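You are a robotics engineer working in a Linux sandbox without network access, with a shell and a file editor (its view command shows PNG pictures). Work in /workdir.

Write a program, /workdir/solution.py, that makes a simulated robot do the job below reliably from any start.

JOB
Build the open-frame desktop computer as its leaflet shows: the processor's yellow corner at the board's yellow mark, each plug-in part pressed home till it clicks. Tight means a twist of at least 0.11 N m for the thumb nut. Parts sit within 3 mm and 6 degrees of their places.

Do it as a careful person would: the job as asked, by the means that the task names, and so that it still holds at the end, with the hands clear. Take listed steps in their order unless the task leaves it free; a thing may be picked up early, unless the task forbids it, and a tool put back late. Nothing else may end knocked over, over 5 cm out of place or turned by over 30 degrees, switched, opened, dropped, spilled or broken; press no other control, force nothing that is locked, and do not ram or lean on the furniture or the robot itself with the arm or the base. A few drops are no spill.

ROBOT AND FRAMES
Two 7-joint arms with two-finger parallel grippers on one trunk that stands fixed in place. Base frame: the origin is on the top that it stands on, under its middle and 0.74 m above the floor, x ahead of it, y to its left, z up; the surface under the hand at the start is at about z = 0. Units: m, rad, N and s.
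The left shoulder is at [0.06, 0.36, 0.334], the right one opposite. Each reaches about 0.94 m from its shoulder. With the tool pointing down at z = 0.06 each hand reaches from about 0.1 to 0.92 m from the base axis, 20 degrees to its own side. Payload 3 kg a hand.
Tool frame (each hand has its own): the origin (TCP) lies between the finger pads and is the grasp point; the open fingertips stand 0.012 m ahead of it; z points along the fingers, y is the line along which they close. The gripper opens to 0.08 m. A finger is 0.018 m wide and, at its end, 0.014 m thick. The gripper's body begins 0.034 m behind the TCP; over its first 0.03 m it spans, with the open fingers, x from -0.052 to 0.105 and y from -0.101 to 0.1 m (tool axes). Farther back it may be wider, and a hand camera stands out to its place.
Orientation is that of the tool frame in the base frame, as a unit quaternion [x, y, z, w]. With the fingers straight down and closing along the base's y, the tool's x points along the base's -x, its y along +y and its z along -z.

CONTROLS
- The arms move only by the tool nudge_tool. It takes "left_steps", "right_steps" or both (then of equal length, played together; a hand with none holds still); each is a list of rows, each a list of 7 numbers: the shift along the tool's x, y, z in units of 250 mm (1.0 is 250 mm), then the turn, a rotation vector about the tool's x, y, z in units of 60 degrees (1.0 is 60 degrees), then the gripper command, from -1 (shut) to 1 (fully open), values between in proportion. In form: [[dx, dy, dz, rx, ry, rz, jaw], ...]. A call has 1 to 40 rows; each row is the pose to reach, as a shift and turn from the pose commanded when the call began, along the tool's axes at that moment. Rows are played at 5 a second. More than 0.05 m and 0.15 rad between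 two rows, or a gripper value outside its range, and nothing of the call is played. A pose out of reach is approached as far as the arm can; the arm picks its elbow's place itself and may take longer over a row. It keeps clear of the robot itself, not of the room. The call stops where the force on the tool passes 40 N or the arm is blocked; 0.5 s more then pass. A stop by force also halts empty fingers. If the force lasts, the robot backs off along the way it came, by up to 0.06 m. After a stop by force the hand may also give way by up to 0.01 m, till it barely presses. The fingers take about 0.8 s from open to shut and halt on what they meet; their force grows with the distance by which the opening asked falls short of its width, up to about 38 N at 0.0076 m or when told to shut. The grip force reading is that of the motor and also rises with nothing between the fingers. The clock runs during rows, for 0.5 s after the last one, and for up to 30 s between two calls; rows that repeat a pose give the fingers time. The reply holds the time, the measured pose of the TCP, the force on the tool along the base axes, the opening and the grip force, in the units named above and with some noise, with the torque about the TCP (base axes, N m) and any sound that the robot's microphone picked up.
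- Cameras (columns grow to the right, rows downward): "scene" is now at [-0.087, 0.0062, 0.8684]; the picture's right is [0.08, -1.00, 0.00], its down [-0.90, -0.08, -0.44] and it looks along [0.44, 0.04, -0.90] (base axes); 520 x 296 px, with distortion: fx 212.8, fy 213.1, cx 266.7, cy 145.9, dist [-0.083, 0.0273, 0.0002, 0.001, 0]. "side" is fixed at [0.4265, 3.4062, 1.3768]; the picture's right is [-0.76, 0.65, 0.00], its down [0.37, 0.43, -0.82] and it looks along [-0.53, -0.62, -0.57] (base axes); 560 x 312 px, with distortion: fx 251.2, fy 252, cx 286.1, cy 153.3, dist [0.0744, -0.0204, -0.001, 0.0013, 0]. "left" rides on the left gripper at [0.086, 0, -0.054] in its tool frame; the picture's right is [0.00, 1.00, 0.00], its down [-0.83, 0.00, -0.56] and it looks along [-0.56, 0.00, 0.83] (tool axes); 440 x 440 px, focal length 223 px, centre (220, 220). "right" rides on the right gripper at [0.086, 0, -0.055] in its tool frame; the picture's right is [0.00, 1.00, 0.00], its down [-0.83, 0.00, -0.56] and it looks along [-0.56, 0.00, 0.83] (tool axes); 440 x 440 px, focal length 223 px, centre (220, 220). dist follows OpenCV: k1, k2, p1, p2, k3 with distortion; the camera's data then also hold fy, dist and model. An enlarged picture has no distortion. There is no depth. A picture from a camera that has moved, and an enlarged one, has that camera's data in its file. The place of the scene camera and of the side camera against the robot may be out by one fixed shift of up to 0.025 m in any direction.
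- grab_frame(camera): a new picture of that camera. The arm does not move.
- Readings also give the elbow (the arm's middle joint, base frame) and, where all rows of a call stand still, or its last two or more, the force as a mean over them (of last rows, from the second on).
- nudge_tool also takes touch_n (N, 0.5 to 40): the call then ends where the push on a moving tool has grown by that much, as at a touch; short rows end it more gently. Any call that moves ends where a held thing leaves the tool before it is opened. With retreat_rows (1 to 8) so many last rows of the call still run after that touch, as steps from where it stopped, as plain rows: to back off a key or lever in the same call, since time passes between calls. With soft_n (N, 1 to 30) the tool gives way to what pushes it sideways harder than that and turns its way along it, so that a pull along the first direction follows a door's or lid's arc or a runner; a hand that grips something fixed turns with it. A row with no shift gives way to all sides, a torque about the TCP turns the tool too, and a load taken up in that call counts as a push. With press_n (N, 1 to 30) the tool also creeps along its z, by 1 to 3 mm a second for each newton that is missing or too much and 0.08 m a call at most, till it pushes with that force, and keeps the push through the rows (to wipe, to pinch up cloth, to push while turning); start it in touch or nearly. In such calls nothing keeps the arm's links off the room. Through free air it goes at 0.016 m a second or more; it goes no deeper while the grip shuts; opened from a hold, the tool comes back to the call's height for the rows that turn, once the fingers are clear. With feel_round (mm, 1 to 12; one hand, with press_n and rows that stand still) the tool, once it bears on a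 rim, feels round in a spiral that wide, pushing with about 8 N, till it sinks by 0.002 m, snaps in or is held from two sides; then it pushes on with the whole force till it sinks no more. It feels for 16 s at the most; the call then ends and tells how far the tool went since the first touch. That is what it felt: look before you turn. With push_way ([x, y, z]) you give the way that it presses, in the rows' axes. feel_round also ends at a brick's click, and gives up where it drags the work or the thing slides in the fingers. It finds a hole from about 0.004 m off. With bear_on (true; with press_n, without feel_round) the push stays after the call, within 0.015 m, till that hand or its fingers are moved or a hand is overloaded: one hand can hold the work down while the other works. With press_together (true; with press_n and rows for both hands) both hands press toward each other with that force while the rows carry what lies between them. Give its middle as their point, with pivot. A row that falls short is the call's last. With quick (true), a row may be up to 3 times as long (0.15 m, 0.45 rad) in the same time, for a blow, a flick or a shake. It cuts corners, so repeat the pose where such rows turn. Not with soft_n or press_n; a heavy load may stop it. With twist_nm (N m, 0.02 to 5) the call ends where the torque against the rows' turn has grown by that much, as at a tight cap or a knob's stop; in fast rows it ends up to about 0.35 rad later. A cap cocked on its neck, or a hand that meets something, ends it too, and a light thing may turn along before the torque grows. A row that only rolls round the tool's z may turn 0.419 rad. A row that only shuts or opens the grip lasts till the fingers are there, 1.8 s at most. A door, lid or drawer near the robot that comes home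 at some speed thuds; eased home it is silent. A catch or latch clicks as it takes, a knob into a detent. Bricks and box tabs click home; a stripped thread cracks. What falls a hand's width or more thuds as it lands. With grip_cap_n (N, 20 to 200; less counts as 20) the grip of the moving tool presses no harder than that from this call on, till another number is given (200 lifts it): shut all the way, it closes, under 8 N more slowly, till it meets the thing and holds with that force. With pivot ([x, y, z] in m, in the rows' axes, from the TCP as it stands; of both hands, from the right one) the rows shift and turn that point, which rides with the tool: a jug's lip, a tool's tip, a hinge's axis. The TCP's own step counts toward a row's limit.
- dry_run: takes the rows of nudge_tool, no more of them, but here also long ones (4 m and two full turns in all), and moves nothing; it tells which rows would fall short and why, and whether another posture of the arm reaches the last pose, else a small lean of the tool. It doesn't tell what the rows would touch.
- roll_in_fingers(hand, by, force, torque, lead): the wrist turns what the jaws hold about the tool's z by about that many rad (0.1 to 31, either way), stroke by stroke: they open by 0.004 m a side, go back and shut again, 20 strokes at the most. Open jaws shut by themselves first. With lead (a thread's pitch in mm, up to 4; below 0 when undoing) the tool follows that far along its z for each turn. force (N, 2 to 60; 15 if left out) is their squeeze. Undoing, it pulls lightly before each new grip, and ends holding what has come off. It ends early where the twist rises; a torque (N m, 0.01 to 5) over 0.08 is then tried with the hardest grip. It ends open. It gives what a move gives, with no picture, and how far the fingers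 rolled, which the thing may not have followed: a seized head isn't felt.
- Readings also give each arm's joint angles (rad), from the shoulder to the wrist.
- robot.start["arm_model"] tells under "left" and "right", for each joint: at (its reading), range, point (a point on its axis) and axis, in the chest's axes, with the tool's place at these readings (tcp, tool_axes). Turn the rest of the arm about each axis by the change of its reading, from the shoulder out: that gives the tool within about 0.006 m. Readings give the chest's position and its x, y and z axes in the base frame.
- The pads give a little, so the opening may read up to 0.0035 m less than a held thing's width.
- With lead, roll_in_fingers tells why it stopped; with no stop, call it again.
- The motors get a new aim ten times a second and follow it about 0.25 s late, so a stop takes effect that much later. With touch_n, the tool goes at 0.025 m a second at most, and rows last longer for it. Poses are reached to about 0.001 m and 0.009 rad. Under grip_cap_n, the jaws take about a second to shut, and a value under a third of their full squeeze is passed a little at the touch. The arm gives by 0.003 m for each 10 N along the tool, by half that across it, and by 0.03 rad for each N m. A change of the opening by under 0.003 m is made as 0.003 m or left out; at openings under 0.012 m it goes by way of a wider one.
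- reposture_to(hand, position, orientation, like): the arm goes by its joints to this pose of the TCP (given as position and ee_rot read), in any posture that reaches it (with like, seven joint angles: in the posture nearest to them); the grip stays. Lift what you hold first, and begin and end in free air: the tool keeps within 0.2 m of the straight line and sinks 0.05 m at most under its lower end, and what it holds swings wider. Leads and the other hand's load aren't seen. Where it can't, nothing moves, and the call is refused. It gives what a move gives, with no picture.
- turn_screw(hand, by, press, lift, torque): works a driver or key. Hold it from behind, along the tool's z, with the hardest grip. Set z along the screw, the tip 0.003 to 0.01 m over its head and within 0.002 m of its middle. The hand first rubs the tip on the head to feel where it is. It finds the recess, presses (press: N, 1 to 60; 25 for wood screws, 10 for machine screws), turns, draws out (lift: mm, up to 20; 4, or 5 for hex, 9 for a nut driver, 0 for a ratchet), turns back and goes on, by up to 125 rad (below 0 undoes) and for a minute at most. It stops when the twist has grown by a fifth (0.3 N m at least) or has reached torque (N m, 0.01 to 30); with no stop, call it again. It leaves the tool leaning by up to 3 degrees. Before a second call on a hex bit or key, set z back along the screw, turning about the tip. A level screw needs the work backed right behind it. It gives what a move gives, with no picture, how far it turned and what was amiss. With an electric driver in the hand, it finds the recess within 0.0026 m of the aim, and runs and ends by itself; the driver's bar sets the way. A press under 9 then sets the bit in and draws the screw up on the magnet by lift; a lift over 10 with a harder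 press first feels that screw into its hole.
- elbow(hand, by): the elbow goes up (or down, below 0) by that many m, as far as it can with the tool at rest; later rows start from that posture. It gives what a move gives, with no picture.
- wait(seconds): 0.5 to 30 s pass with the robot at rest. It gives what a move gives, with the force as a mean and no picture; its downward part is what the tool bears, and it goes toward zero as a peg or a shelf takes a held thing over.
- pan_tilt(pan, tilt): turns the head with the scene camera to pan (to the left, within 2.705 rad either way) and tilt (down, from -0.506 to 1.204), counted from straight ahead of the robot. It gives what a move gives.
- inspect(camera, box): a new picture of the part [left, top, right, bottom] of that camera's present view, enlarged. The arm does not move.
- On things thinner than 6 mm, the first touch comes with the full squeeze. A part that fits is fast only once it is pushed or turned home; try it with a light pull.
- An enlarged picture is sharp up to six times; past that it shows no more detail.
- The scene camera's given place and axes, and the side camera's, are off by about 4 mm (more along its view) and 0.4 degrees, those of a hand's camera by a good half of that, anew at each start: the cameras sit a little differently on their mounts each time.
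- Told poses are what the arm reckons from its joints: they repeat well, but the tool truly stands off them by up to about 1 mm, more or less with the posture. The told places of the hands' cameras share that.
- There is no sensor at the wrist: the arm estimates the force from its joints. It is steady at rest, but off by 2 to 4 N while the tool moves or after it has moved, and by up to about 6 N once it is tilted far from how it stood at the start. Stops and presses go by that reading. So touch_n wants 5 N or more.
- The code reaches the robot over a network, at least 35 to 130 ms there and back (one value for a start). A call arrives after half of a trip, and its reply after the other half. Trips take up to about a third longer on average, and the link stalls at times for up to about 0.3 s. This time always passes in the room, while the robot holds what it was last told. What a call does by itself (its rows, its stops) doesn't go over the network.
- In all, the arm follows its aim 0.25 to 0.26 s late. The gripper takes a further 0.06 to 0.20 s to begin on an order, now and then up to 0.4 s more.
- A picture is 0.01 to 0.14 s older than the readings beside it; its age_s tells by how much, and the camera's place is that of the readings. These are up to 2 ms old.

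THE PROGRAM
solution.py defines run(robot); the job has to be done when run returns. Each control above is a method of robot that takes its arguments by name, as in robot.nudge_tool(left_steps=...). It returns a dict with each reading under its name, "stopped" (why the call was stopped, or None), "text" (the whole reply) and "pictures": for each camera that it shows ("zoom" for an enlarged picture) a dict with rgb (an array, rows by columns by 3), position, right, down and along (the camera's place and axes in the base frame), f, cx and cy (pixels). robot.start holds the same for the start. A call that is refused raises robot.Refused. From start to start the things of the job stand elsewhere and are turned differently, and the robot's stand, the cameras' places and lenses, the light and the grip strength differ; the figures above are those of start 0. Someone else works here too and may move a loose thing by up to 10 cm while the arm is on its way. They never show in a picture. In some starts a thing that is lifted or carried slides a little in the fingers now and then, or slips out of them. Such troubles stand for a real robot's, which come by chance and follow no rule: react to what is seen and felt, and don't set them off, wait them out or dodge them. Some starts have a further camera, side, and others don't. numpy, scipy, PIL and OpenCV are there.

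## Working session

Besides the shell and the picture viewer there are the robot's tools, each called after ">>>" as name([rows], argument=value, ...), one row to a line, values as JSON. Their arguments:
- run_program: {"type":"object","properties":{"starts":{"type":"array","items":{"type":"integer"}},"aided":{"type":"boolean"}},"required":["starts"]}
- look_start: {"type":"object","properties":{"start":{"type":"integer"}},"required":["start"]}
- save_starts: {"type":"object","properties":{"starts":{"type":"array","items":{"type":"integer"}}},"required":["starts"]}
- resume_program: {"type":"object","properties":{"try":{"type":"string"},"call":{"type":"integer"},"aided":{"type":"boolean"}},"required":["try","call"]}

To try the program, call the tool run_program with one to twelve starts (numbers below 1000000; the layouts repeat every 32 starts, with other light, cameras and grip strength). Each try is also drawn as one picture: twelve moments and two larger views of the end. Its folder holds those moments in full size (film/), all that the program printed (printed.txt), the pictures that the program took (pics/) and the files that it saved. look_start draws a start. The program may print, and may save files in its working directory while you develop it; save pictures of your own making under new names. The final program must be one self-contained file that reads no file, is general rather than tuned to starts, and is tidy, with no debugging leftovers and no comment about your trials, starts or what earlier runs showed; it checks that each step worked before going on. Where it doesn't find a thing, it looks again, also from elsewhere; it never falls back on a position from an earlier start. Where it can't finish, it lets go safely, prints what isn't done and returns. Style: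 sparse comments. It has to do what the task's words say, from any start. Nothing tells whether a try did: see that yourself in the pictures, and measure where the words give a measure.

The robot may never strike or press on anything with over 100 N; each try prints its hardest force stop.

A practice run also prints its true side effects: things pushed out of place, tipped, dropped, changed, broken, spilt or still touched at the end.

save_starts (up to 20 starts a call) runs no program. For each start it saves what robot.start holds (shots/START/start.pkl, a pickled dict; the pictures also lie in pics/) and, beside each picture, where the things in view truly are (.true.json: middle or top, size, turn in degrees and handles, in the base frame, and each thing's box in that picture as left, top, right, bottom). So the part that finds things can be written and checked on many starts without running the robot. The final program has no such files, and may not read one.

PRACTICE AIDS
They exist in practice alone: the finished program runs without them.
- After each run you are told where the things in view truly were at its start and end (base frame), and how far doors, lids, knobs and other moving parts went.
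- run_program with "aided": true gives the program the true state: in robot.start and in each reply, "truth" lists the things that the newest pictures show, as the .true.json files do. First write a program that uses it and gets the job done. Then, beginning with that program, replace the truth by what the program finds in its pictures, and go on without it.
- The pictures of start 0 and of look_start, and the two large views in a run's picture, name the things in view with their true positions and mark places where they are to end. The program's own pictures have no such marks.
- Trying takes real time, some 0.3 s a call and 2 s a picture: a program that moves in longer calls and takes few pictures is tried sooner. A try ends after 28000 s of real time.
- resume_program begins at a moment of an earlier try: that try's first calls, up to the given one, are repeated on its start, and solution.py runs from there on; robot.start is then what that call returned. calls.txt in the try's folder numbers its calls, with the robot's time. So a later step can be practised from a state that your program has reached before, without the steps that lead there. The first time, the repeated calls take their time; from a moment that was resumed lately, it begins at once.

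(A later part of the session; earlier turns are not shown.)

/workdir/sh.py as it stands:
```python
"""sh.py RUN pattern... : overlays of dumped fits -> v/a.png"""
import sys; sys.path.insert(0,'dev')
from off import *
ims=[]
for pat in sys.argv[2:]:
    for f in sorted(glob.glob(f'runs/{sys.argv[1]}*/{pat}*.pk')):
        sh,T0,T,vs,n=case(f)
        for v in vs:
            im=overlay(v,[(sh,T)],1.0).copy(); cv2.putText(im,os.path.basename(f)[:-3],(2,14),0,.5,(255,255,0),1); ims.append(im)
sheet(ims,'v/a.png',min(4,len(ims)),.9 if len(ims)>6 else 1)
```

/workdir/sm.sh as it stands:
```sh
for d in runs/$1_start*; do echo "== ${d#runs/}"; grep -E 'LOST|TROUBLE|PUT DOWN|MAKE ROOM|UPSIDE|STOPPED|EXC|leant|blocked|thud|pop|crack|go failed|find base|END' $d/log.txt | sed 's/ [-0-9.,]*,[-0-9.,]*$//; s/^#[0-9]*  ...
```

```bash
cd /workdir && bash sm.sh 046 40 | cut -c1-900; sed -n '/checkpoint 10 /,/checkpoint 9 /p' runs/046_start66/log.txt | grep -v REFUSED | cut -c1-210
```

```text
== 046_start103
LOST heat sink;END 1551 2514.8 []
== 046_start66
LOST spacer;find base 0.77;LOST processor;PUT DOWN processor;LOST processor;LOST memory module;PUT DOWN memory module;LOST memory module;PUT DOWN power button;LOST power button;END 1746 3086.4 []
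== 046_start68
PUT DOWN graphics card;LOST graphics card;END 1571 2543.8 []
== 046_start70
MAKE ROOM power module;PUT DOWN power module;LOST power module;PUT DOWN power button;LOST power button;PUT DOWN power button;LOST power button;END 1903 3525.3 []
== 046_start74
PUT DOWN power button;LOST power button;END 1551 2555.8 []
== 046_start76
PUT DOWN spacer;LOST spacer;MAKE ROOM main board;PUT DOWN main board;LOST main board;PUT DOWN memory module;LOST memory module;PUT DOWN memory module;LOST memory module;PUT DOWN memory module;LOST memory module;PUT DOWN power button;LOST power button;LOST graphics card;LOST graphics card;TROUBLE <run_path>.Trouble: no grip on the graphics card;LOST graphics card;LOST graphics card;w 49.9 stopped in row 2 (left hand): the arm was blocked (arm near the robot's body); the commanded pose is no;w 49.9 stopped in row 1 (left hand): the arm was blocked (arm near the robot's body); the commanded pose is no;go failed left 29.4,112.5,83.4,157.8,-0.0,21.2 False;TROUBLE <run_path>.Trouble: no grip on the graphics card;LOST graphics card;TROUBLE <run_path>.Trouble: no grip on the graphics card;STOPPED no grip on the graphics card Traceback (most recent call last):;END 2380 4021.8 []
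== 046_start78
find base 0.76;PUT DOWN processor;LOST processor;PUT DOWN memory module;LOST memory module;PUT DOWN memory module;LOST memory module;PUT DOWN memory module;LOST memory module;PUT DOWN graphics card;LOST graphics card;PUT DOWN graphics card;LOST graphics card;END 2106 3495.6 []
== 046_start79
LOST heat sink;LOST memory module;LOST memory module;LOST memory module;LOST memory module;LOST memory module;LOST memory module;LOST memory module;LOST memory module;MAKE ROOM power button;PUT DOWN power button;LOST power button;w 0.0 heard: pop;LOST memory module;LOST memory module;LOST memory module;MAKE ROOM graphics card;PUT DOWN graphics card;LOST graphics card;STOPPED the memory module would not go in Traceback (most recent call last):;END 1770 3312.0 []
== checkpoint 10 call 958 t 1901.4 real 1467
plan processor 9.38 left grip 0.0,0.0,13.7,180.0,0.0,90.0 depth 2.8 open 49.0 486.0,129.3,13.7,-180.0,0.0,-108.1 None
  rivals [(np.float64(0.79), np.float64(0.29)), (np.float64(0.62), np.float64(0.41)), (np.float64(0.63), np.float64(0.46)), (np.float64(0.64), np.float64(0.45))]
locate processor 0.79 0.29 484.6,127.7,0.4,0.0,-0.0,162.0 moved -1.3,-1.6,0.3,0.0,0.0,0.1
  rivals [(np.float64(0.62), np.float64(0.33)), (np.float64(0.45), np.float64(0.43)), (np.float64(0.48), np.float64(0.46)), (np.float64(0.48), np.float64(0.46))]
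locate processor 0.62 0.33 484.6,127.7,0.2,0.1,-0.0,162.1 moved 0.0,0.1,-0.2,-0.1,0.0,0.1
room 2.62
width 32.0 for 33.0 N 34.7 0.8,0.0,-0.3
regard processor 0.77 0.2,-0.1,-0.2,-0.1 0.76 0.3,-0.1,-0.3,-0.1 
#979 reposture_to {} z 107.1 F -0.2,0.1,-1.6 Mz -0.09 w 0.0 stopped (left hand): the held thing left the tool; the commanded pose is now the measured one
LOST processor 355.6,-44.4,93.3,-0.8,0.6,97.7
leads processor 23.1,404.3,-55.2,3.2,177.2 12.8,404.6,-56.0,2.3,180.0 12.7,404.5,-55.2,2.3,180.0 12.3,404.6,-56.2,2.3,180.0 8.1,410.2,-51.8,20.0,90.0 7.9,358.3,-89.0,31.5,90.0
    option 1.2 0.75 1.27 0 404.3,-55.6,4.6,-179.9,-0.5,-114.7
    option 1.2 0.75 1.33 0.06 404.3,-55.6,4.6,-180.0,-0.0,-114.7
    option 1.2 0.75 1.27 0 404.3,-55.6,4.6,-179.5,0.1,155.3
    option 1.2 0.75 1.33 0.06 404.3,-55.6,4.6,-180.0,0.0,155.3
    option 1.2 0.75 1.27 0 404.3,-55.6,4.6,179.9,0.5,65.3
    option 1.2 0.75 1.33 0.06 404.3,-55.6,4.6,180.0,0.0,65.3
    option 1.2 0.75 1.27 0 404.3,-55.6,4.6,179.5,-0.1,-24.7
    option 1.2 0.75 1.33 0.06 404.3,-55.6,4.6,180.0,-0.0,-24.7
    option 1.2 0.33 0.85 0 404.1,-56.0,2.9,-172.0,-26.8,62.8
    option 1.2 0.35 0.86 0 404.0,-56.1,3.1,151.5,-9.7,156.9
    option 1.2 0.31 0.82 0 404.1,-56.4,3.9,174.8,28.2,-116.9
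    option 1.2 0.75 1.31 0.04 404.3,-55.6,4.6,179.5,-0.1,-24.7
    option 1.2 0.75 1.31 0.04 404.3,-55.7,4.6,179.9,0.5,65.3
    option 1.2 0.75 1.31 0.04 404.3,-55.6,4.6,-179.9,-0.5,-114.7
    option 1.2 0.75 1.31 0.04 404.3,-55.6,4.6,179.5,-0.1,-24.7
FOUND processor 1.33 404.3,-55.6,4.6,-180.0,-0.0,-114.7 404.3,-55.6,2.3
pinches 3.0,3.3,3.1,3.1,3.3,3.5,6.3,6.4,4.2,4.7,6.5,5.1,6.7,4.0,4.6,4.6,7.0,8.7,3.9,8.7,6.0,19.3,4.6,3.2
excess 6.93 5 rough 3.02
plan processor 3.02 right grip -0.0,-0.0,-8.4,-0.0,-0.7,89.9 depth 9.71 open 49.04 404.3,-55.6,13.0,180.0,0.7,155.4 None
  rivals [(np.float64(0.89), np.float64(0.16)), (np.float64(0.9), np.float64(0.15)), (np.float64(0.9), np.float64(0.15)), (np.float64(0.9), np.float64(0.15))]
locate processor 0.89 0.16 403.3,-55.6,5.3,-180.0,-0.0,-114.7 moved -1.0,0.0,0.8,-0.0,-0.0,0.0
  rivals [(np.float64(0.83), np.float64(0.21)), (np.float64(0.83), np.float64(0.21)), (np.float64(0.83), np.float64(0.21)), (np.float64(0.83), np.float64(0.21))]
locate processor 0.83 0.21 403.3,-55.6,4.9,-179.5,-0.0,-114.7 moved 0.1,-0.0,-0.4,-0.2,-0.4,-0.0
room 1.92
width 38.6 for 40.04 N 34.5 0.1,0.0,0.3
PUT DOWN processor
#1017 nudge_tool {'touch_n': 6} z 12.9 F -0.8,-0.9,1.6 Mz -0.1 w 38.6 stopped in row 9 (right hand): TOUCH (on line)
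LOST processor 500.1,200.0,4.7,-179.7,0.2,-85.0
    option 1.2 0.78 1.3 0 502.0,198.5,5.0,-179.9,0.1,5.2
    option 1.2 0.78 1.36 0.06 502.0,198.5,5.0,-180.0,0.0,5.2
    option 1.2 0.78 1.3 0 502.0,198.5,5.0,179.9,0.2,-84.8
    option 1.2 0.78 1.36 0.06 502.0,198.5,5.0,180.0,0.0,-84.8
    option 1.2 0.78 1.3 0 502.0,198.5,5.0,179.9,-0.1,-174.8
    option 1.2 0.78 1.36 0.06 502.0,198.5,5.0,180.0,-0.0,-174.8
    option 1.2 0.78 1.3 0 502.0,198.5,5.0,-179.9,-0.1,95.2
    option 1.2 0.78 1.36 0.06 502.0,198.5,5.0,-180.0,-0.0,95.2
    option 1.2 0.29 0.79 0 500.2,198.7,4.7,174.5,50.0,-177.2
    option 1.2 0.37 0.89 0 504.2,197.7,-1.0,167.6,-31.5,10.3
    option 1.2 0.39 0.9 0 504.3,197.7,-1.2,-148.4,-10.0,-85.9
    option 1.2 0.78 1.34 0.04 502.0,198.5,5.0,179.9,0.2,-84.8
FOUND processor 1.36 502.0,198.5,5.0,-180.0,0.0,5.2 502.0,198.5,2.7
plan processor 16.91 left grip 0.0,0.0,-7.8,0.0,0.0,180.0 depth 2.8 open 56.0 502.0,198.5,12.8,180.0,-0.0,-174.8 0.0,0.0,13.7,180.0,0.0,90.0
  rivals [(np.float64(0.88), np.float64(0.24)), (np.float64(0.88), np.float64(0.24)), (np.float64(0.88), np.float64(0.24)), (np.float64(0.88), np.float64(0.24))]
locate processor 0.88 0.24 501.4,198.7,4.3,179.9,0.0,5.1 moved -0.6,0.2,-0.7,-0.1,0.0,-0.1
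  rivals [(np.float64(0.75), np.float64(0.29)), (np.float64(0.75), np.float64(0.29)), (np.float64(0.75), np.float64(0.29)), (np.float64(0.75), np.float64(0.29))]
locate processor 0.75 0.29 501.3,198.7,4.7,179.9,-0.4,5.1 moved -0.1,0.0,0.4,0.0,-0.5,-0.0
room 1.12
width 38.6 for 40.0 N 34.8 -0.1,-0.4,-0.4
regard processor 0.75 -0.2,-0.0,-0.3,0.1 0.75 0.1,-0.0,-0.5,0.1 
meetings 1.7,1.7,1.8,1.8,1.8,1.9,1.9,1.9,1.9,1.9,2.0,2.2,2.2,2.2,2.3,2.3,2.4,2.5,2.7,2.7,3.7,4.0,4.4,5.1,5.1,5.5,5.7,6.3,6.3,6.3
regard processor 0.91 0.0,-0.0,0.1,0.1 0.91 0.1,-0.0,-0.0,0.1 
locate processor 0.45 0.42 438.4,2.9,339.6,107.7,-31.9,-2.7 moved -1.4,0.7,-1.0,-0.5,0.1,-0.1
room 6.0
width 32.0 for 33.0 N 34.6 0.2,0.2,-0.3
regard processor 0.58 -0.1,-0.0,0.0,0.1 0.58 -0.1,-0.0,0.0,0.1 
base 0.52 0.7,-2.0,-0.5 270.5,-51.7,28.2,85.5
regard processor 0.51 0.1,-0.0,-0.1,0.1 0.51 0.2,-0.0,-0.1,0.1 
base 0.48 -0.1,-0.0,-0.2 270.4,-51.7,27.9,85.6
regard processor 0.48 -0.1,0.0,0.0,-0.1 0.48 -0.1,0.0,0.0,-0.1 
regard processor 0.48 -0.1,0.0,0.0,-0.1 0.57 -4.5,0.0,12.1,42.2 
rise 3.2 depth 2.0
lowered 0 0 0.1,0.0,3.4 1.1
base 0.45 -0.3,-0.1,0.4 270.1,-51.8,28.4,85.6
locate processor 0.63 0.46 257.5,-60.9,31.8,-0.0,-0.0,85.6 moved 0.1,-0.1,0.4,0.1,-0.1,0.0
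sits -0.1,-0.1,0.4,-0.1,-0.1,0.0
== checkpoint 9 call 1094 t 2114.4 real 1624
```

```bash
cd /workdir && sed -n '/checkpoint 1 /,$p' runs/046_start76/log.txt | grep -v -E 'REFUSED|option' | cut -c1-200 | head -90; grep -n 'graphics' runs/046_start76/log.txt | head -12 | cut -c1-200
```

```text
== checkpoint 1 call 1975 t 3362.5 real 2822
plan graphics card 8.24 right grip 68.4,-0.2,37.5,-90.0,0.0,-180.0 depth 14 open 73.0 345.4,-471.5,16.8,180.0,0.0,179.8 18.0,-7.6,70.0,180.0,0.0,180.0
locate graphics card 0.76 0.1 270.8,-434.9,17.6,89.8,0.4,0.2 moved -6.2,-1.0,0.6,-0.2,0.4,0.4
locate graphics card 0.73 0.1 270.9,-434.7,17.4,89.8,-0.0,-0.0 moved 0.0,0.2,0.0,-0.1,-0.5,-0.2
room 6.0
width 56.6 for 57.0 N 38.2 -0.2,-0.1,0.2
regard graphics card 0.83 -0.3,0.1,0.6,0.1 0.84 -0.4,0.1,0.7,0.2 
meetings 1.2,1.3,1.4,1.6,1.8,1.8,1.9,1.9,1.9,2.3,2.3,2.4,2.4,2.4,2.5,2.6,2.9,3.0,3.5,3.5,4.1,4.2,4.2,4.3,4.8,6.1,6.5,7.8,8.8,inf
regard graphics card 0.77 -0.0,-0.1,-0.5,-0.1 0.77 0.1,-0.1,-0.7,-0.3 
locate graphics card 0.72 0.11 469.5,-24.0,332.2,61.8,-3.5,-156.6 moved 1.6,1.0,2.0,-3.2,-2.0,0.5
room 6.0
width 18.7 for 18.8 N 37.8 -0.0,0.2,0.1
regard graphics card 0.66 0.2,0.2,0.7,-0.0 0.68 0.1,0.2,1.2,-0.1 
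base 0.35 0.1,0.8,-0.7 224.5,-10.0,29.7,-89.1
regard graphics card 0.53 -0.1,-0.3,0.1,-0.2 0.62 -0.5,-0.1,4.6,0.8 
base 0.4 -0.1,-0.0,0.6 224.3,-10.1,30.3,-89.2
regard graphics card 0.61 0.0,-0.0,-0.1,0.2 0.61 0.1,-0.0,-0.3,0.2 
side look 0.3 427.1,4.5,222.7,180.0,8.0,1.0
  base 0.41 0.3,-0.5,0.0
  part 0.45 0.3,-0.0,-0.5,-0.9
rise 0.0 depth 8.0
#2037 nudge_tool {'touch_n': 7} z 113.2 F -0.4,1.5,-0.8 Mz 0.0 w 18.7 stopped in row 4 (left hand): TOUCH (on line)
lowered 0 0 0.3,-0.0,10.5 0.0
push 113.2 0.0 0.04
push 113.1 4.4 0.03
push 113.0 7.4 0.03
push 113.0 11.8 0.03
push 112.8 14.3 0.01
pushed 1.0,0.3,9.9
#2044 nudge_tool {'touch_n': 7} z 113.0 F -1.1,2.1,-1.5 Mz -0.04 w 18.7 stopped in row 3 (left hand): TOUCH (on line)
lowered 1.3 0 -0.8,-0.1,10.3 -0.3
push 113.0 -0.3 0.08
push 112.9 4.1 0.06
push 112.9 7.0 0.06
push 112.9 11.4 0.04
push 112.8 14.0 -0.06
pushed -0.1,0.2,9.9
#2051 nudge_tool {'touch_n': 7} z 112.7 F -1.1,2.1,-2.1 Mz -0.02 w 18.7 stopped in row 3 (left hand): TOUCH (on line)
lowered -1.3 0 1.4,-0.2,10.0 2.3
push 112.7 2.3 0.0
push 112.6 6.8 -0.02
push 112.6 9.8 -0.02
push 112.4 15.1 0.0
pushed 2.4,0.1,9.6
#2057 nudge_tool {'touch_n': 7} z 113.0 F 0.1,1.8,-1.2 Mz 0.02 w 18.7 stopped in row 3 (left hand): TOUCH (on line)
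lowered 0 1.2 -0.1,1.0,10.3 0.7
push 113.0 0.7 -0.16
push 112.7 5.5 -0.24
push 112.7 9.2 -0.23
push 112.6 14.7 -0.21
pushed 0.4,1.2,9.8
#2063 nudge_tool {'touch_n': 7} z 104.1 F -0.2,2.1,-3.5 Mz -0.03 w 18.7 stopped in row 8 (left hand): TOUCH (on line)
lowered 0 -1.2 -0.1,-1.8,1.4 -0.2
push 104.1 -0.2 0.18
push 103.9 4.7 0.11
push 103.8 7.7 0.12
push 103.8 13.7 0.13
push 103.8 13.7 0
push 103.7 15.4 0
push 103.6 18.1 0
push 103.5 23.9 0
push 103.5 27.0 0
pushed 1.3,-2.1,0.6
push 107.6 1.2 0
push 106.7 0.3 0
push 104.4 0.6 0
pressed -6.29 0
push 107.2 -0.3 0
push 106.5 0.4 0
pressed -4.19 0
plan graphics card 4.09 right grip 18.0,-7.6,71.5,180.0,0.0,0.0 depth 6.5 open 34.8 145.8,-18.3,104.2,-179.9,0.0,-89.2 None
  tipped 0.28 149.6,-6.0,33.6,-2.2,3.8,-89.1 plain 0.28
locate graphics card 0.28 0.41 152.2,-8.2,31.5,0.1,0.1,-89.1 moved -1.0,-8.1,-1.2,0.1,-0.0,0.0
locate graphics card 0.29 0.4 152.2,-12.1,31.6,0.1,0.1,-89.1 moved -0.9,-12.0,-1.1,0.1,-0.0,0.1
LOST graphics card 153.2,-0.2,32.7,0.1,0.0,-89.2
leads graphics card 5.6,98.0,-22.9,9.4,90.0 5.1,92.2,-20.5,9.4,90.0 4.6,91.8,-20.5,9.4,90.0 3.2,95.2,-14.3,21.0,0.9 3.0,94.9,-16.6,9.4,90.0 2.3,92.3,-26.0,9.4,90.0
FOUND graphics card 0.71 130.9,-6.4,19.0,91.5,0.1,-88.1 96.7,-23.9,10.4
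pinches 17.0,14.6,18.9,8.5,8.8
excess inf 5 rough 9.16
plan graphics card 9.16 left grip 98.4,9.3,28.5,89.0,-4.1,-8.2 depth 9.96 open 80.0 105.5,-105.7,27.4,-180.0,8.4,-92.0 None
  tipped 0.67 128.7,-4.9,31.9,104.0,0.4,-87.7 plain 0.47
locate graphics card 0.67 0.33 128.7,-4.9,31.9,104.0,0.4,-87.7 moved 0.6,1.5,5.6,0.7,-12.5,0.3
locate graphics card 0.65 0.25 129.2,-5.6,33.2,103.7,-0.2,-87.9 moved 0.3,-0.8,1.7,-0.6,0.3,-0.1
room 0.25
width 0.0 for 57.26 N 29.7 0.1,-0.0,0.0
LOST graphics card 129.2,-5.6,33.2,103.7,-0.2,-87.9
leads graphics card 7.4,91.2,-11.7,9.4,90.0 6.7,91.1,-14.0,9.4,90.0 3.7,84.8,0.0,9.4,90.0 2.0,91.9,-13.6,9.4,90.0 0.7,123.5,35.1,88.7,90.0 0.6,92.8,-11.5,9.4,90.0
FOUND graphics card 0.79 116.8,17.4,28.7,98.1,-3.2,-63.9 94.1,-12.7,17.2
pinches 16.9
excess inf 5 rough 17.41
9:found graphics card 0.82 277.2,-433.8,17.0,90.0,0.0,-0.2
818:plan graphics card 8.24 right grip 68.4,-0.2,37.5,-90.0,0.0,-180.0 depth 14 open 73.0 345.4,-471.5,16.8,180.0,0.0,179.8 18.0,-7.6,70.0,180.0,0.0,180.0
819:locate graphics card 0.76 0.1 270.8,-434.9,17.6,89.8,0.4,0.2 moved -6.2,-1.0,0.6,-0.2,0.4,0.4
820:locate graphics card 0.73 0.1 270.9,-434.7,17.4,89.8,-0.0,-0.0 moved 0.0,0.2,0.0,-0.1,-0.5,-0.2
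823:regard graphics card 0.83 -0.3,0.1,0.6,0.1 0.84 -0.4,0.1,0.7,0.2 
825:regard graphics card 0.77 -0.0,-0.1,-0.5,-0.1 0.77 0.1,-0.1,-0.7,-0.3 
826:locate graphics card 0.72 0.11 469.5,-24.0,332.2,61.8,-3.5,-156.6 moved 1.6,1.0,2.0,-3.2,-2.0,0.5
829:regard graphics card 0.66 0.2,0.2,0.7,-0.0 0.68 0.1,0.2,1.2,-0.1 
831:regard graphics card 0.53 -0.1,-0.3,0.1,-0.2 0.62 -0.5,-0.1,4.6,0.8 
833:regard graphics card 0.61 0.0,-0.0,-0.1,0.2 0.61 0.1,-0.0,-0.3,0.2 
887:plan graphics card 4.09 right grip 18.0,-7.6,71.5,180.0,0.0,0.0 depth 6.5 open 34.8 145.8,-18.3,104.2,-179.9,0.0,-89.2 None
889:locate graphics card 0.28 0.41 152.2,-8.2,31.5,0.1,0.1,-89.1 moved -1.0,-8.1,-1.2,0.1,-0.0,0.0
```

View /workdir/runs/046_start76/film.png

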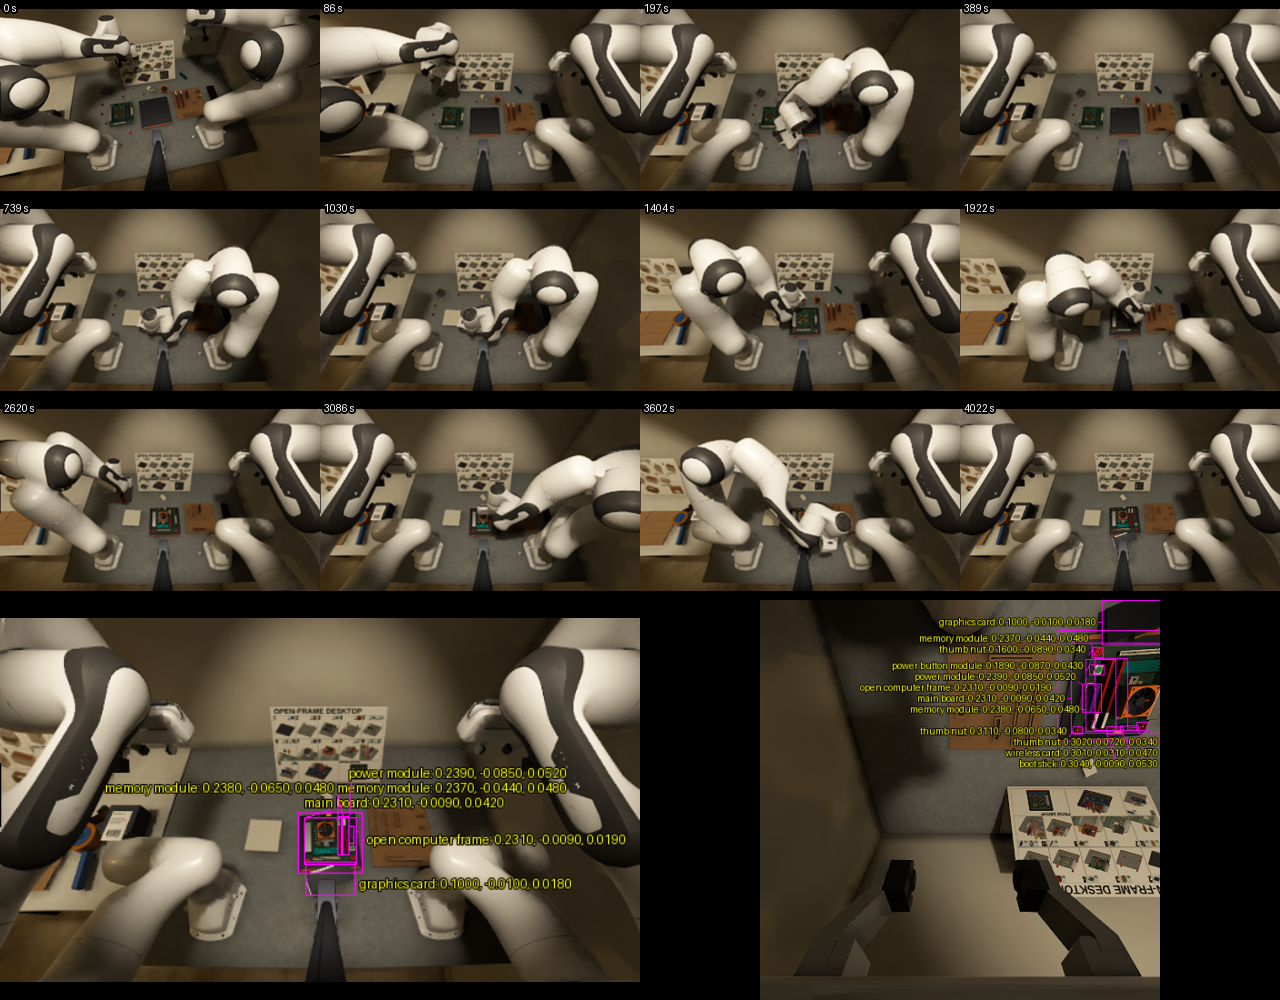

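```bash
cd /workdir && grep -E '^base|checkpoint|^  base' runs/046_start76/log.txt | tail -52 | cut -c1-120; ls runs/046_start76 | grep -E '^20[0-4]'
```

```text
base 0.42 0.0,-1.1,-0.0 224.7,-13.4,28.7,-89.4 wide 0.48 0.0,0.0,0.0
== checkpoint 11 call 1091 t 2067.2 real 1585
base 0.48 -0.5,0.1,0.7 224.3,-11.3,29.4,-89.2
base 0.47 -0.2,-0.1,-0.2 224.2,-11.3,29.2,-89.1
base 0.39 -0.2,-0.3,0.7 224.0,-11.6,29.9,-89.1
== checkpoint 10 call 1147 t 2142.1 real 1652
base 0.48 -0.1,0.1,0.1 223.8,-11.5,30.0,-89.4
base 0.44 -0.1,0.0,-0.1 223.7,-11.5,29.8,-89.3
base 0.37 -0.1,0.1,0.2 223.6,-11.4,30.0,-89.3
== checkpoint 9 call 1189 t 2192.0 real 1696
base 0.52 0.8,-1.0,0.1 224.5,-12.2,30.1,-89.5
base 0.46 0.1,-0.4,-1.1 224.6,-12.6,29.0,-89.4
== checkpoint 8 call 1235 t 2249.4 real 1749
base 0.55 0.2,0.7,1.7 224.9,-12.1,30.7,-89.3
base 0.49 -0.1,0.0,-0.2 224.8,-12.0,30.4,-89.3
== checkpoint 7 call 1271 t 2292.3 real 1785
base 0.46 -0.3,0.1,0.1 224.5,-11.9,30.5,-89.2
base 0.44 -0.0,-0.2,-0.5 224.5,-12.1,30.0,-89.1
== checkpoint 6 call 1311 t 2346.5 real 1844
base 0.39 -0.0,0.1,0.2 224.5,-12.0,30.2,-89.1
base 0.43 -0.3,-0.1,-0.3 224.2,-12.1,29.9,-89.1
== checkpoint 5 call 1351 t 2393.3 real 1891
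base 0.41 0.1,-0.4,-0.3 224.4,-12.5,29.6,-89.2
base 0.41 -0.0,0.1,0.2 224.4,-12.4,29.8,-89.2
  base 0.5 -0.4,1.0,-0.1
== checkpoint 4 call 1412 t 2471.6 real 1965
base 0.34 -1.3,0.4,-0.2 222.7,-12.0,29.6,-88.9
base 0.39 1.5,0.1,-0.2 224.5,-11.9,29.4,-89.2 wide 0.43 1.6,0.4,-0.4
  base 0.51 -1.0,0.8,-0.3
base 0.42 -0.2,1.0,-0.5 224.3,-10.6,28.7,-89.1
base 0.46 -0.1,0.7,0.2 224.2,-9.9,28.9,-89.1
base 0.44 -0.1,0.1,-0.4 224.0,-9.8,28.4,-89.0
  base 0.45 0.1,-1.1,-0.0
base 0.4 -0.0,-1.2,0.5 224.4,-10.9,28.9,-89.4
base 0.46 0.2,0.1,-0.4 224.3,-10.8,28.5,-89.1
base 0.46 -0.1,0.8,0.0 224.1,-10.0,28.6,-89.0
  base 0.49 0.0,-0.9,0.5
base 0.4 -0.2,-0.8,0.3 223.9,-10.8,28.8,-89.1
base 0.51 0.1,-0.0,-0.5 223.9,-10.9,28.3,-89.1
base 0.49 0.0,0.9,0.2 223.9,-10.0,28.5,-89.0
  base 0.45 0.7,-1.2,-0.2
base 0.41 -0.2,-1.0,0.4 224.0,-11.0,28.9,-89.2
== checkpoint 3 call 1801 t 3103.8 real 2609
base 0.45 0.3,0.1,1.1 224.6,-11.1,30.0,-89.5 wide 0.48 0.4,0.3,0.1
base 0.48 -0.0,0.1,-0.3 224.1,-10.4,28.7,-89.0
== checkpoint 2 call 1934 t 3316.5 real 2778
base 0.46 0.2,-1.9,1.4 224.4,-12.3,30.1,-89.1
base 0.46 0.0,1.5,0.2 224.4,-10.8,30.4,-89.1
== checkpoint 1 call 1975 t 3362.5 real 2822
base 0.35 0.1,0.8,-0.7 224.5,-10.0,29.7,-89.1
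base 0.4 -0.1,-0.0,0.6 224.3,-10.1,30.3,-89.2
  base 0.41 0.3,-0.5,0.0
2007_loc.pk
200_base.pk
2017_held.pk
2021_base.pk
2023_held.pk
2027_base.pk
2029_held.pk
202_stud.pk
2034_side.pk
2034_sideb.pk
204_held.pk
```

```bash
cd /workdir && python3 sh.py 046_start76 '20[123]*_base' '20[23]*_side'
```

```text
(no output)
```

View /workdir/v/a.png

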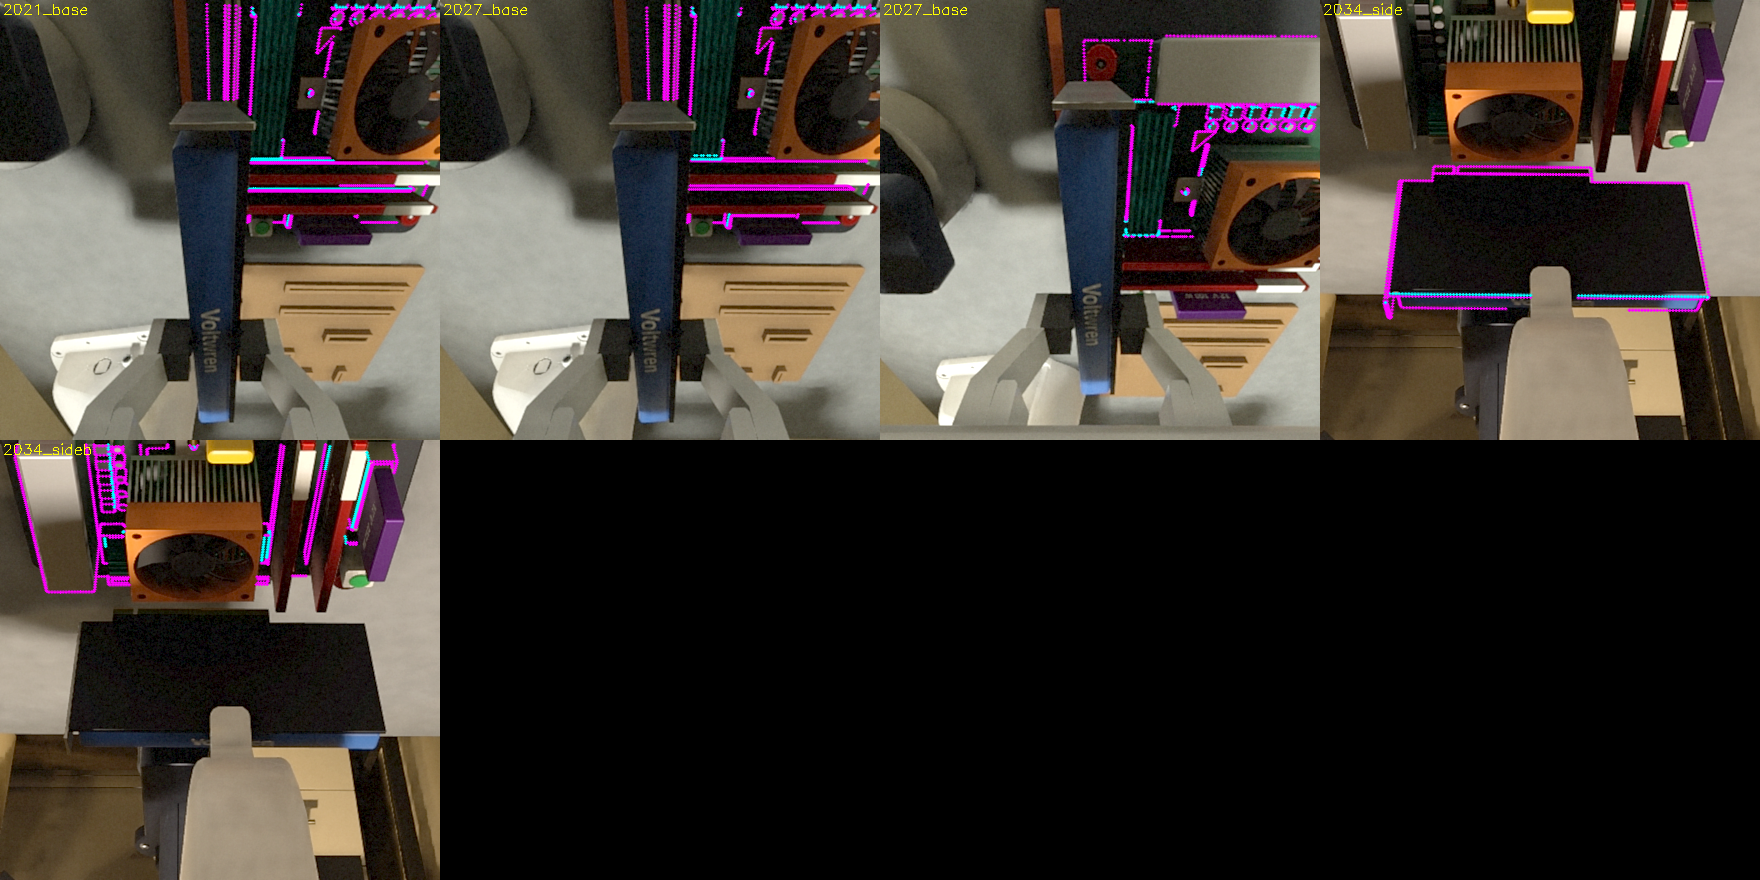

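```bash
cd /workdir && python3 sh.py 046_start76 '2007_loc' '2017_held' '2029_held' && sed -n 1,60p dev/off.py | cut -c1-200
```

```text
import json,glob,os,sys,numpy as np,cv2
from scipy.spatial.transform import Rotation as Rot
def load(f):
    j=json.load(open(f[:-4]+'.json')); j['rgb']=cv2.imread(f)[:,:,::-1].copy(); j['file']=f
    for k in('position','right','down','along'): j[k]=np.array(j[k])
    return j
def camRT(c):
    M=np.c_[c['right'],c['down'],c['along']]; U,_,V=np.linalg.svd(M); return U@V,c['position']
def session(d):
    f=sorted(glob.glob(d+'/pics/*_zoom.png')); tags=[l.split()[1:4] for l in open(d+'/printed.txt') if l.startswith('VIEW')]
    S={}
    for a,t in zip(f,tags): 
        c=load(a); c['tag']=t; S.setdefault(t[0],[]).append(c)
    return S
def sheet(ims,out,cols,scale=1):
    ims=[cv2.resize(i,None,fx=scale,fy=scale,interpolation=cv2.INTER_CUBIC if scale>1 else cv2.INTER_AREA) if scale!=1 else i for i in ims]
    h=max(i.shape[0] for i in ims);w=max(i.shape[1] for i in ims);r=(len(ims)+cols-1)//cols
    M=np.zeros((r*h,cols*w,3),np.uint8)
    for k,i in enumerate(ims): M[k//cols*h:k//cols*h+i.shape[0],k%cols*w:k%cols*w+i.shape[1]]=i if i.ndim==3 else i[...,None]
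    cv2.imwrite(out,M[:,:,::-1])
def gam(im,g=.6):
    x=im/255.; x=x/max(np.percentile(x,99.5),.2); return (np.clip(x,0,1)**g*255).astype(np.uint8)
for _f in ('p0_base','p1_fit','p2_parts','p2_find','p2_stray','p3_arm','p4_hand','p5_bench','dbg'):
    if os.path.exists(f'/workdir/dev/{_f}.py'): exec(open(f'/workdir/dev/{_f}.py').read())
np.set_printoptions(suppress=True,precision=3,linewidth=170)
def camT(c):
    T=np.eye(4); T[:3,:3],p=camRT(c); T[:3,3]=p*1000; return T
def ortho(view,T,x0,x1,y0,y1,res=.15,gridmm=10,g=.6):
    xs=np.arange(x0,x1,res); ys=np.arange(y1,y0,-res); X,Y=np.meshgrid(xs,ys)
    uv=view.project(apply(T,np.stack([X,Y,0*X],-1))).astype(np.float32)
    im=cv2.remap(gam(view.rgb,g),uv,None,cv2.INTER_CUBIC)
    if gridmm:
        ov=im.copy()
        for x in np.arange(np.ceil(x0/gridmm)*gridmm,x1,gridmm):
            u=int(round((x-x0)/res)); cv2.line(ov,(u,0),(u,im.shape[0]),(0,255,255),1); cv2.putText(im,'%d'%x,(u+2,12),0,.4,(255,255,0),1)
        for y in np.arange(np.ceil(y0/gridmm)*gridmm,y1,gridmm):
            v=int(round((y1-y)/res)); cv2.line(ov,(0,v),(im.shape[1],v),(0,255,255),1); cv2.putText(im,'%d'%y,(2,v-2),0,.4,(255,255,0),1)
        im=cv2.addWeighted(im,.75,ov,.25,0)
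    return im
def bind(shape):
    """per sample: solid, vertex a, vertex b, t"""
    out=[]
    for s in shape.samples:
        so=shape.solids[int(s[14])]; best=None
        for a,b,n1,n2 in so.edges:
            if np.allclose(n1,s[6:9]) and np.allclose(n2,s[9:12]):
                t=(s[:3]-a)@(b-a)/((b-a)@(b-a))
                if -1e-6<=t<=1+1e-6 and norm(a+t*(b-a)-s[:3])<1e-5: best=(a,b,t);break
        a,b,t=best
        out.append((int(s[14]),norm(so.points-a,axis=1).argmin(),norm(so.points-b,axis=1).argmin(),t))
    return out
def bundle(build,par,pics,T,C=None,sigC=(1e-4,)*6,sigT=(3,3,3,1,1,2),sigD=(.4,.4,.4,.08,.08,.08),ground='table',reach=(1.5,1.5,1,1,.7,.7,.5,.5,.4,.4),sigP=2.,fixed=(),D=None,step=1.5,others=None):
    """T: part pose; C: camera correction; D: per-view deviation"""
    C=np.eye(4) if C is None else C; par=dict(par); names=[k for k in par if k not in fixed]; par0=dict(par)
    views=[View(c,c['T'] if 'T' in c else camT(c),c.get('others',())) for c in pics]; told=[v.T for v in views]
    D=np.zeros((len(pics),6)) if D is None else D.copy(); totC=np.zeros(6); totT=np.zeros(6); n=len(names)
    for span in reach:
        sh=Shape(build(par),step)
        off=np.cumsum([0]+[len(s.points) for s in sh.solids])
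        ia=np.zeros(len(sh.samples),int); ib=ia.copy(); tt=np.zeros(len(ia))
```

View /workdir/v/a.png

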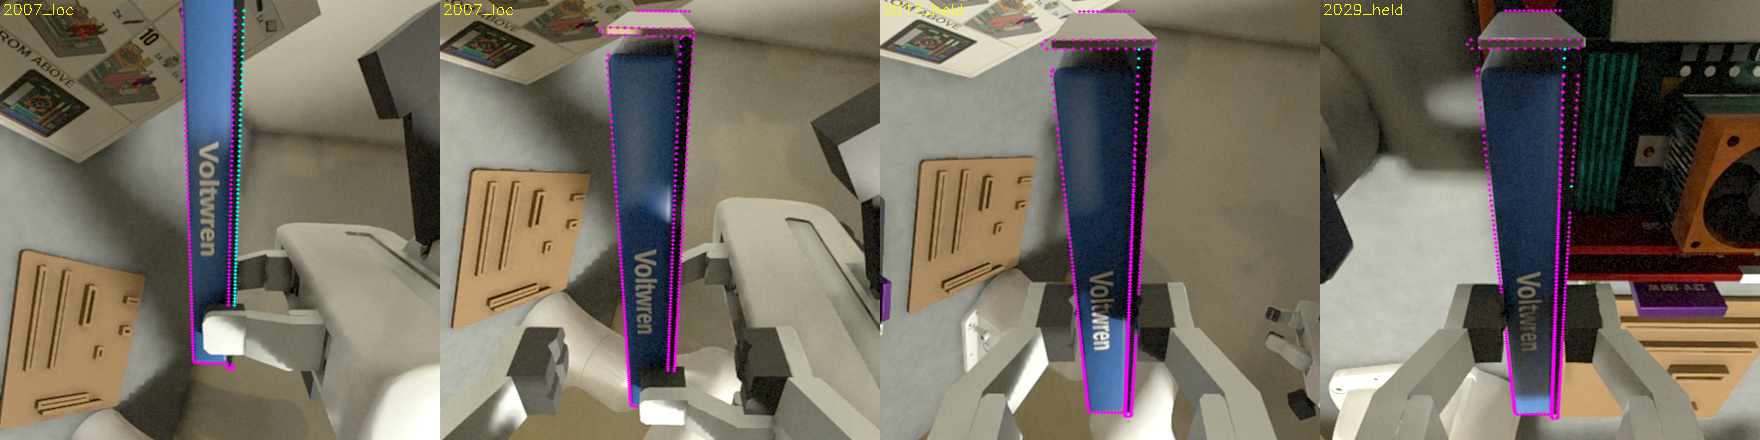

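```bash
cd /workdir && for s in 76 78; do echo == $s; sed -n '/checkpoint 5 /,/checkpoint 3 /p' runs/046_start$s/log.txt | grep -E '^plan|^lowered|^pushed|snap|PUT|rise|checkpoint|  part|pressed|sits' | sed 's/^#[0-9]* .*heard/heard/; s/^plan memory module/PLAN/' | cut -c1-100 | paste -s -d';' | cut -c1-3800; done; sed -n '/checkpoint 1 /,$p' runs/046_start78/log.txt | grep -E '^plan|^lowered|^pushed|snap|PUT|rise|checkpoint|  part|pressed|sits' | sed 's/^#[0-9]* .*heard/heard/' | cut -c1-100 | paste -s -d';' | cut -c1-2500
```

```text
== 76
== checkpoint 5 call 1351 t 2393.3 real 1891;PLAN 3.87 left grip 0.0,-34.2,31.7,180.0,0.0,-90.0 depth 14 open 22.0 256.0,-185.4,40.6,-179.9,0.0,-;  part 0.71 0.9,0.0,-1.3,-0.6;rise 0.0 depth 15.5;lowered 0 0 0.6,0.4,0.7 2.8;pushed 1.0,0.1,-0.2;heard: snap;pressed -0.78 1;== checkpoint 4 call 1412 t 2471.6 real 1965;PLAN 9.68 left grip 0.0,0.0,42.4,180.0,0.0,-90.0 depth 3.3 open 22.0 290.5,-223.2,51.3,-179.9,0.0,-1;  part 0.66 0.3,-0.0,-0.3,-0.6;rise 1.9 depth 4.0;lowered 0 0 0.8,0.5,4.3 2.2;lowered 1.3 0 0.8,-0.5,4.1 4.4;lowered -1.3 0 0.3,1.1,4.8 1.7;lowered 0 1.2 -0.3,0.3,5.7 -2.2;lowered 0 -1.2 1.4,0.2,2.3 -1.9;sits 0.8,2.5,-2.9,-0.3,0.0,0.1;PLAN 6.84 left grip 0.8,72.4,41.3,-179.7,-2.9,-96.3 depth 10.2 open 15.39 304.2,-66.9,68.8,-179.7,-3;PLAN 5.41 left grip 1.5,-19.1,41.9,169.3,-1.0,-94.4 depth 10.38 open 16.16 210.7,-69.1,74.1,169.0,-1;PUT DOWN memory module;PLAN 16.81 left grip -9.3,45.6,17.0,-90.0,0.0,-90.0 depth 5.7 open 50.0 482.4,352.1,13.1,-180.0,-0.0;  part 0.56 -0.2,-0.0,-0.1,-0.9;rise 3.8 depth 4.0;lowered 0 0 0.1,0.2,4.8 3.0;sits 0.4,1.7,-2.4,-0.2,-0.0,0.4;PLAN 8.41 right grip 1.0,72.9,32.3,-175.5,-6.5,-101.2 depth 18.86 open 16.31 303.6,-66.9,60.7,-175.5;PLAN 6.26 left grip 2.1,-8.0,41.7,165.6,-1.3,-95.2 depth 10.59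 open 16.32 221.1,-69.1,73.2,165.8,-1.;PUT DOWN memory module;PLAN 16.74 left grip -9.3,45.6,17.0,-90.0,0.0,-90.0 depth 5.7 open 50.0 468.3,376.0,13.4,180.0,-0.0,;  part 0.53 0.0,-0.0,1.0,-1.9;rise 3.8 depth 2.0;lowered 0 0 -0.1,0.5,3.8 0.6;sits 0.1,1.7,-2.6,-0.2,0.0,0.1;PLAN 8.48 right grip 1.0,74.6,25.6,-178.2,-12.5,-97.5 depth 21.98 open 15.42 305.1,-66.6,53.6,-178.2;PLAN 7.51 left grip 2.9,-12.5,41.7,162.4,0.5,-90.5 depth 10.63 open 15.55 216.9,-69.8,71.7,162.7,0.4;PUT DOWN memory module;PLAN 17.65 left grip -10.5,45.6,17.0,-90.0,0.0,-90.0 depth 4.5 open 50.0 465.0,377.4,12.9,-180.0,-0.;  part 0.56 0.2,-0.0,0.5,-1.9;rise 1.9 depth 3.0;lowered 0 0 0.4,0.5,1.9 0.5;sits -0.1,-0.3,1.7,0.1,-0.0,0.3;heard: snap;pressed -1.57 1;== checkpoint 3 call 1801 t 3103.8 real 2609
== 78
== checkpoint 5 call 1367 t 2377.9 real 1997;PLAN 3.88 left grip 0.0,-34.2,31.7,180.0,0.0,-90.0 depth 14 open 22.0 394.2,-138.0,40.9,179.9,0.0,17;  part 0.64 0.3,0.0,0.8,-0.6;rise 0.0 depth 13.0;lowered 0 0 0.3,0.0,0.9 1.0;heard: snap;pushed 0.3,-0.5,-0.3;== checkpoint 4 call 1411 t 2432.8 real 2055;PLAN 9.62 left grip 0.0,0.0,42.4,180.0,0.0,-90.0 depth 3.3 open 22.0 426.2,-177.9,51.5,179.9,0.0,176;  part 0.66 0.9,0.0,0.6,-1.1;rise 3.8 depth 3.0;lowered 0 0 0.7,0.5,4.0 0.6;sits 0.8,1.9,-2.8,-0.4,-0.1,0.0;PLAN 7.84 left grip 1.3,72.4,29.9,-179.8,-8.0,-100.4 depth 21.08 open 15.34 431.2,-21.6,57.9,-179.7,;PLAN 6.09 left grip 2.0,-20.8,41.5,165.8,0.2,-94.2 depth 10.96 open 16.05 336.1,-22.1,73.8,166.5,0.0;PUT DOWN memory module;PLAN 17.02 left grip -9.3,34.2,17.0,-90.0,0.0,-90.0 depth 5.7 open 50.0 573.2,389.9,12.6,180.0,-0.0,;  part 0.6 0.5,-0.0,0.5,-0.9;rise 3.8 depth 2.5;lowered 0 0 -0.1,0.2,4.3 0.9;sits 0.2,3.5,-3.2,-0.4,0.0,0.4;PLAN 6.53 right grip 0.4,73.1,39.6,-178.3,-7.0,-95.3 depth 11.5 open 15.33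 431.2,-20.2,68.5,-178.3,-;PLAN 7.76 left grip -0.0,73.1,35.6,-174.0,-2.8,-95.5 depth 16.09 open 16.18 429.9,-19.4,66.2,-173.9,;PLAN 6.86 left grip 2.2,-29.9,42.0,165.4,-1.2,-97.2 depth 10.37 open 17.03 327.2,-22.6,74.4,165.7,-1;PUT DOWN memory module;PLAN 17.37 left grip -9.5,45.6,17.0,-90.0,0.0,-90.0 depth 5.5 open 50.0 584.6,394.4,12.2,180.0,-0.0,;PUT DOWN memory module;PLAN 17.84 left grip 10.5,45.6,17.0,90.0,0.0,-90.0 depth 4.5 open 50.0 524.7,291.4,12.5,180.0,0.0,17;  part 0.56 0.5,-0.0,-2.2,0.4;rise 1.9 depth 5.5;lowered 0 0 -0.1,0.1,1.8 -1.4;sits 0.1,-0.1,0.9,0.2,0.0,0.2;heard: snap;pressed -1.95 1;== checkpoint 3 call 1766 t 3013.1 real 2635
== checkpoint 1 call 1875 t 3149.7 real 2760;plan graphics card 4.27 left grip 39.2,7.4,28.8,-88.8,5.5,-178.0 depth 13.07 open 80.0 245.7,-285.4,;PUT DOWN graphics card;plan graphics card 6.43 left grip 55.8,-0.2,37.5,-90.0,0.0,-180.0 depth 14 open 73.0 598.6,408.2,15.;PUT DOWN graphics card;plan graphics card 6.59 left grip 55.8,-0.2,37.5,-90.0,0.0,-180.0 depth 14 open 73.0 592.6,396.3,15.;  part 0.73 0.7,0.0,0.8,-1.4;rise 0.0 depth 21.0;lowered 0 0 -0.7,-0.1,1.9 -2.2;heard: snap;pushed -0.4,-0.3,0.8;== checkpoint 0 call 2102 t 3486.6 real 3014
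```

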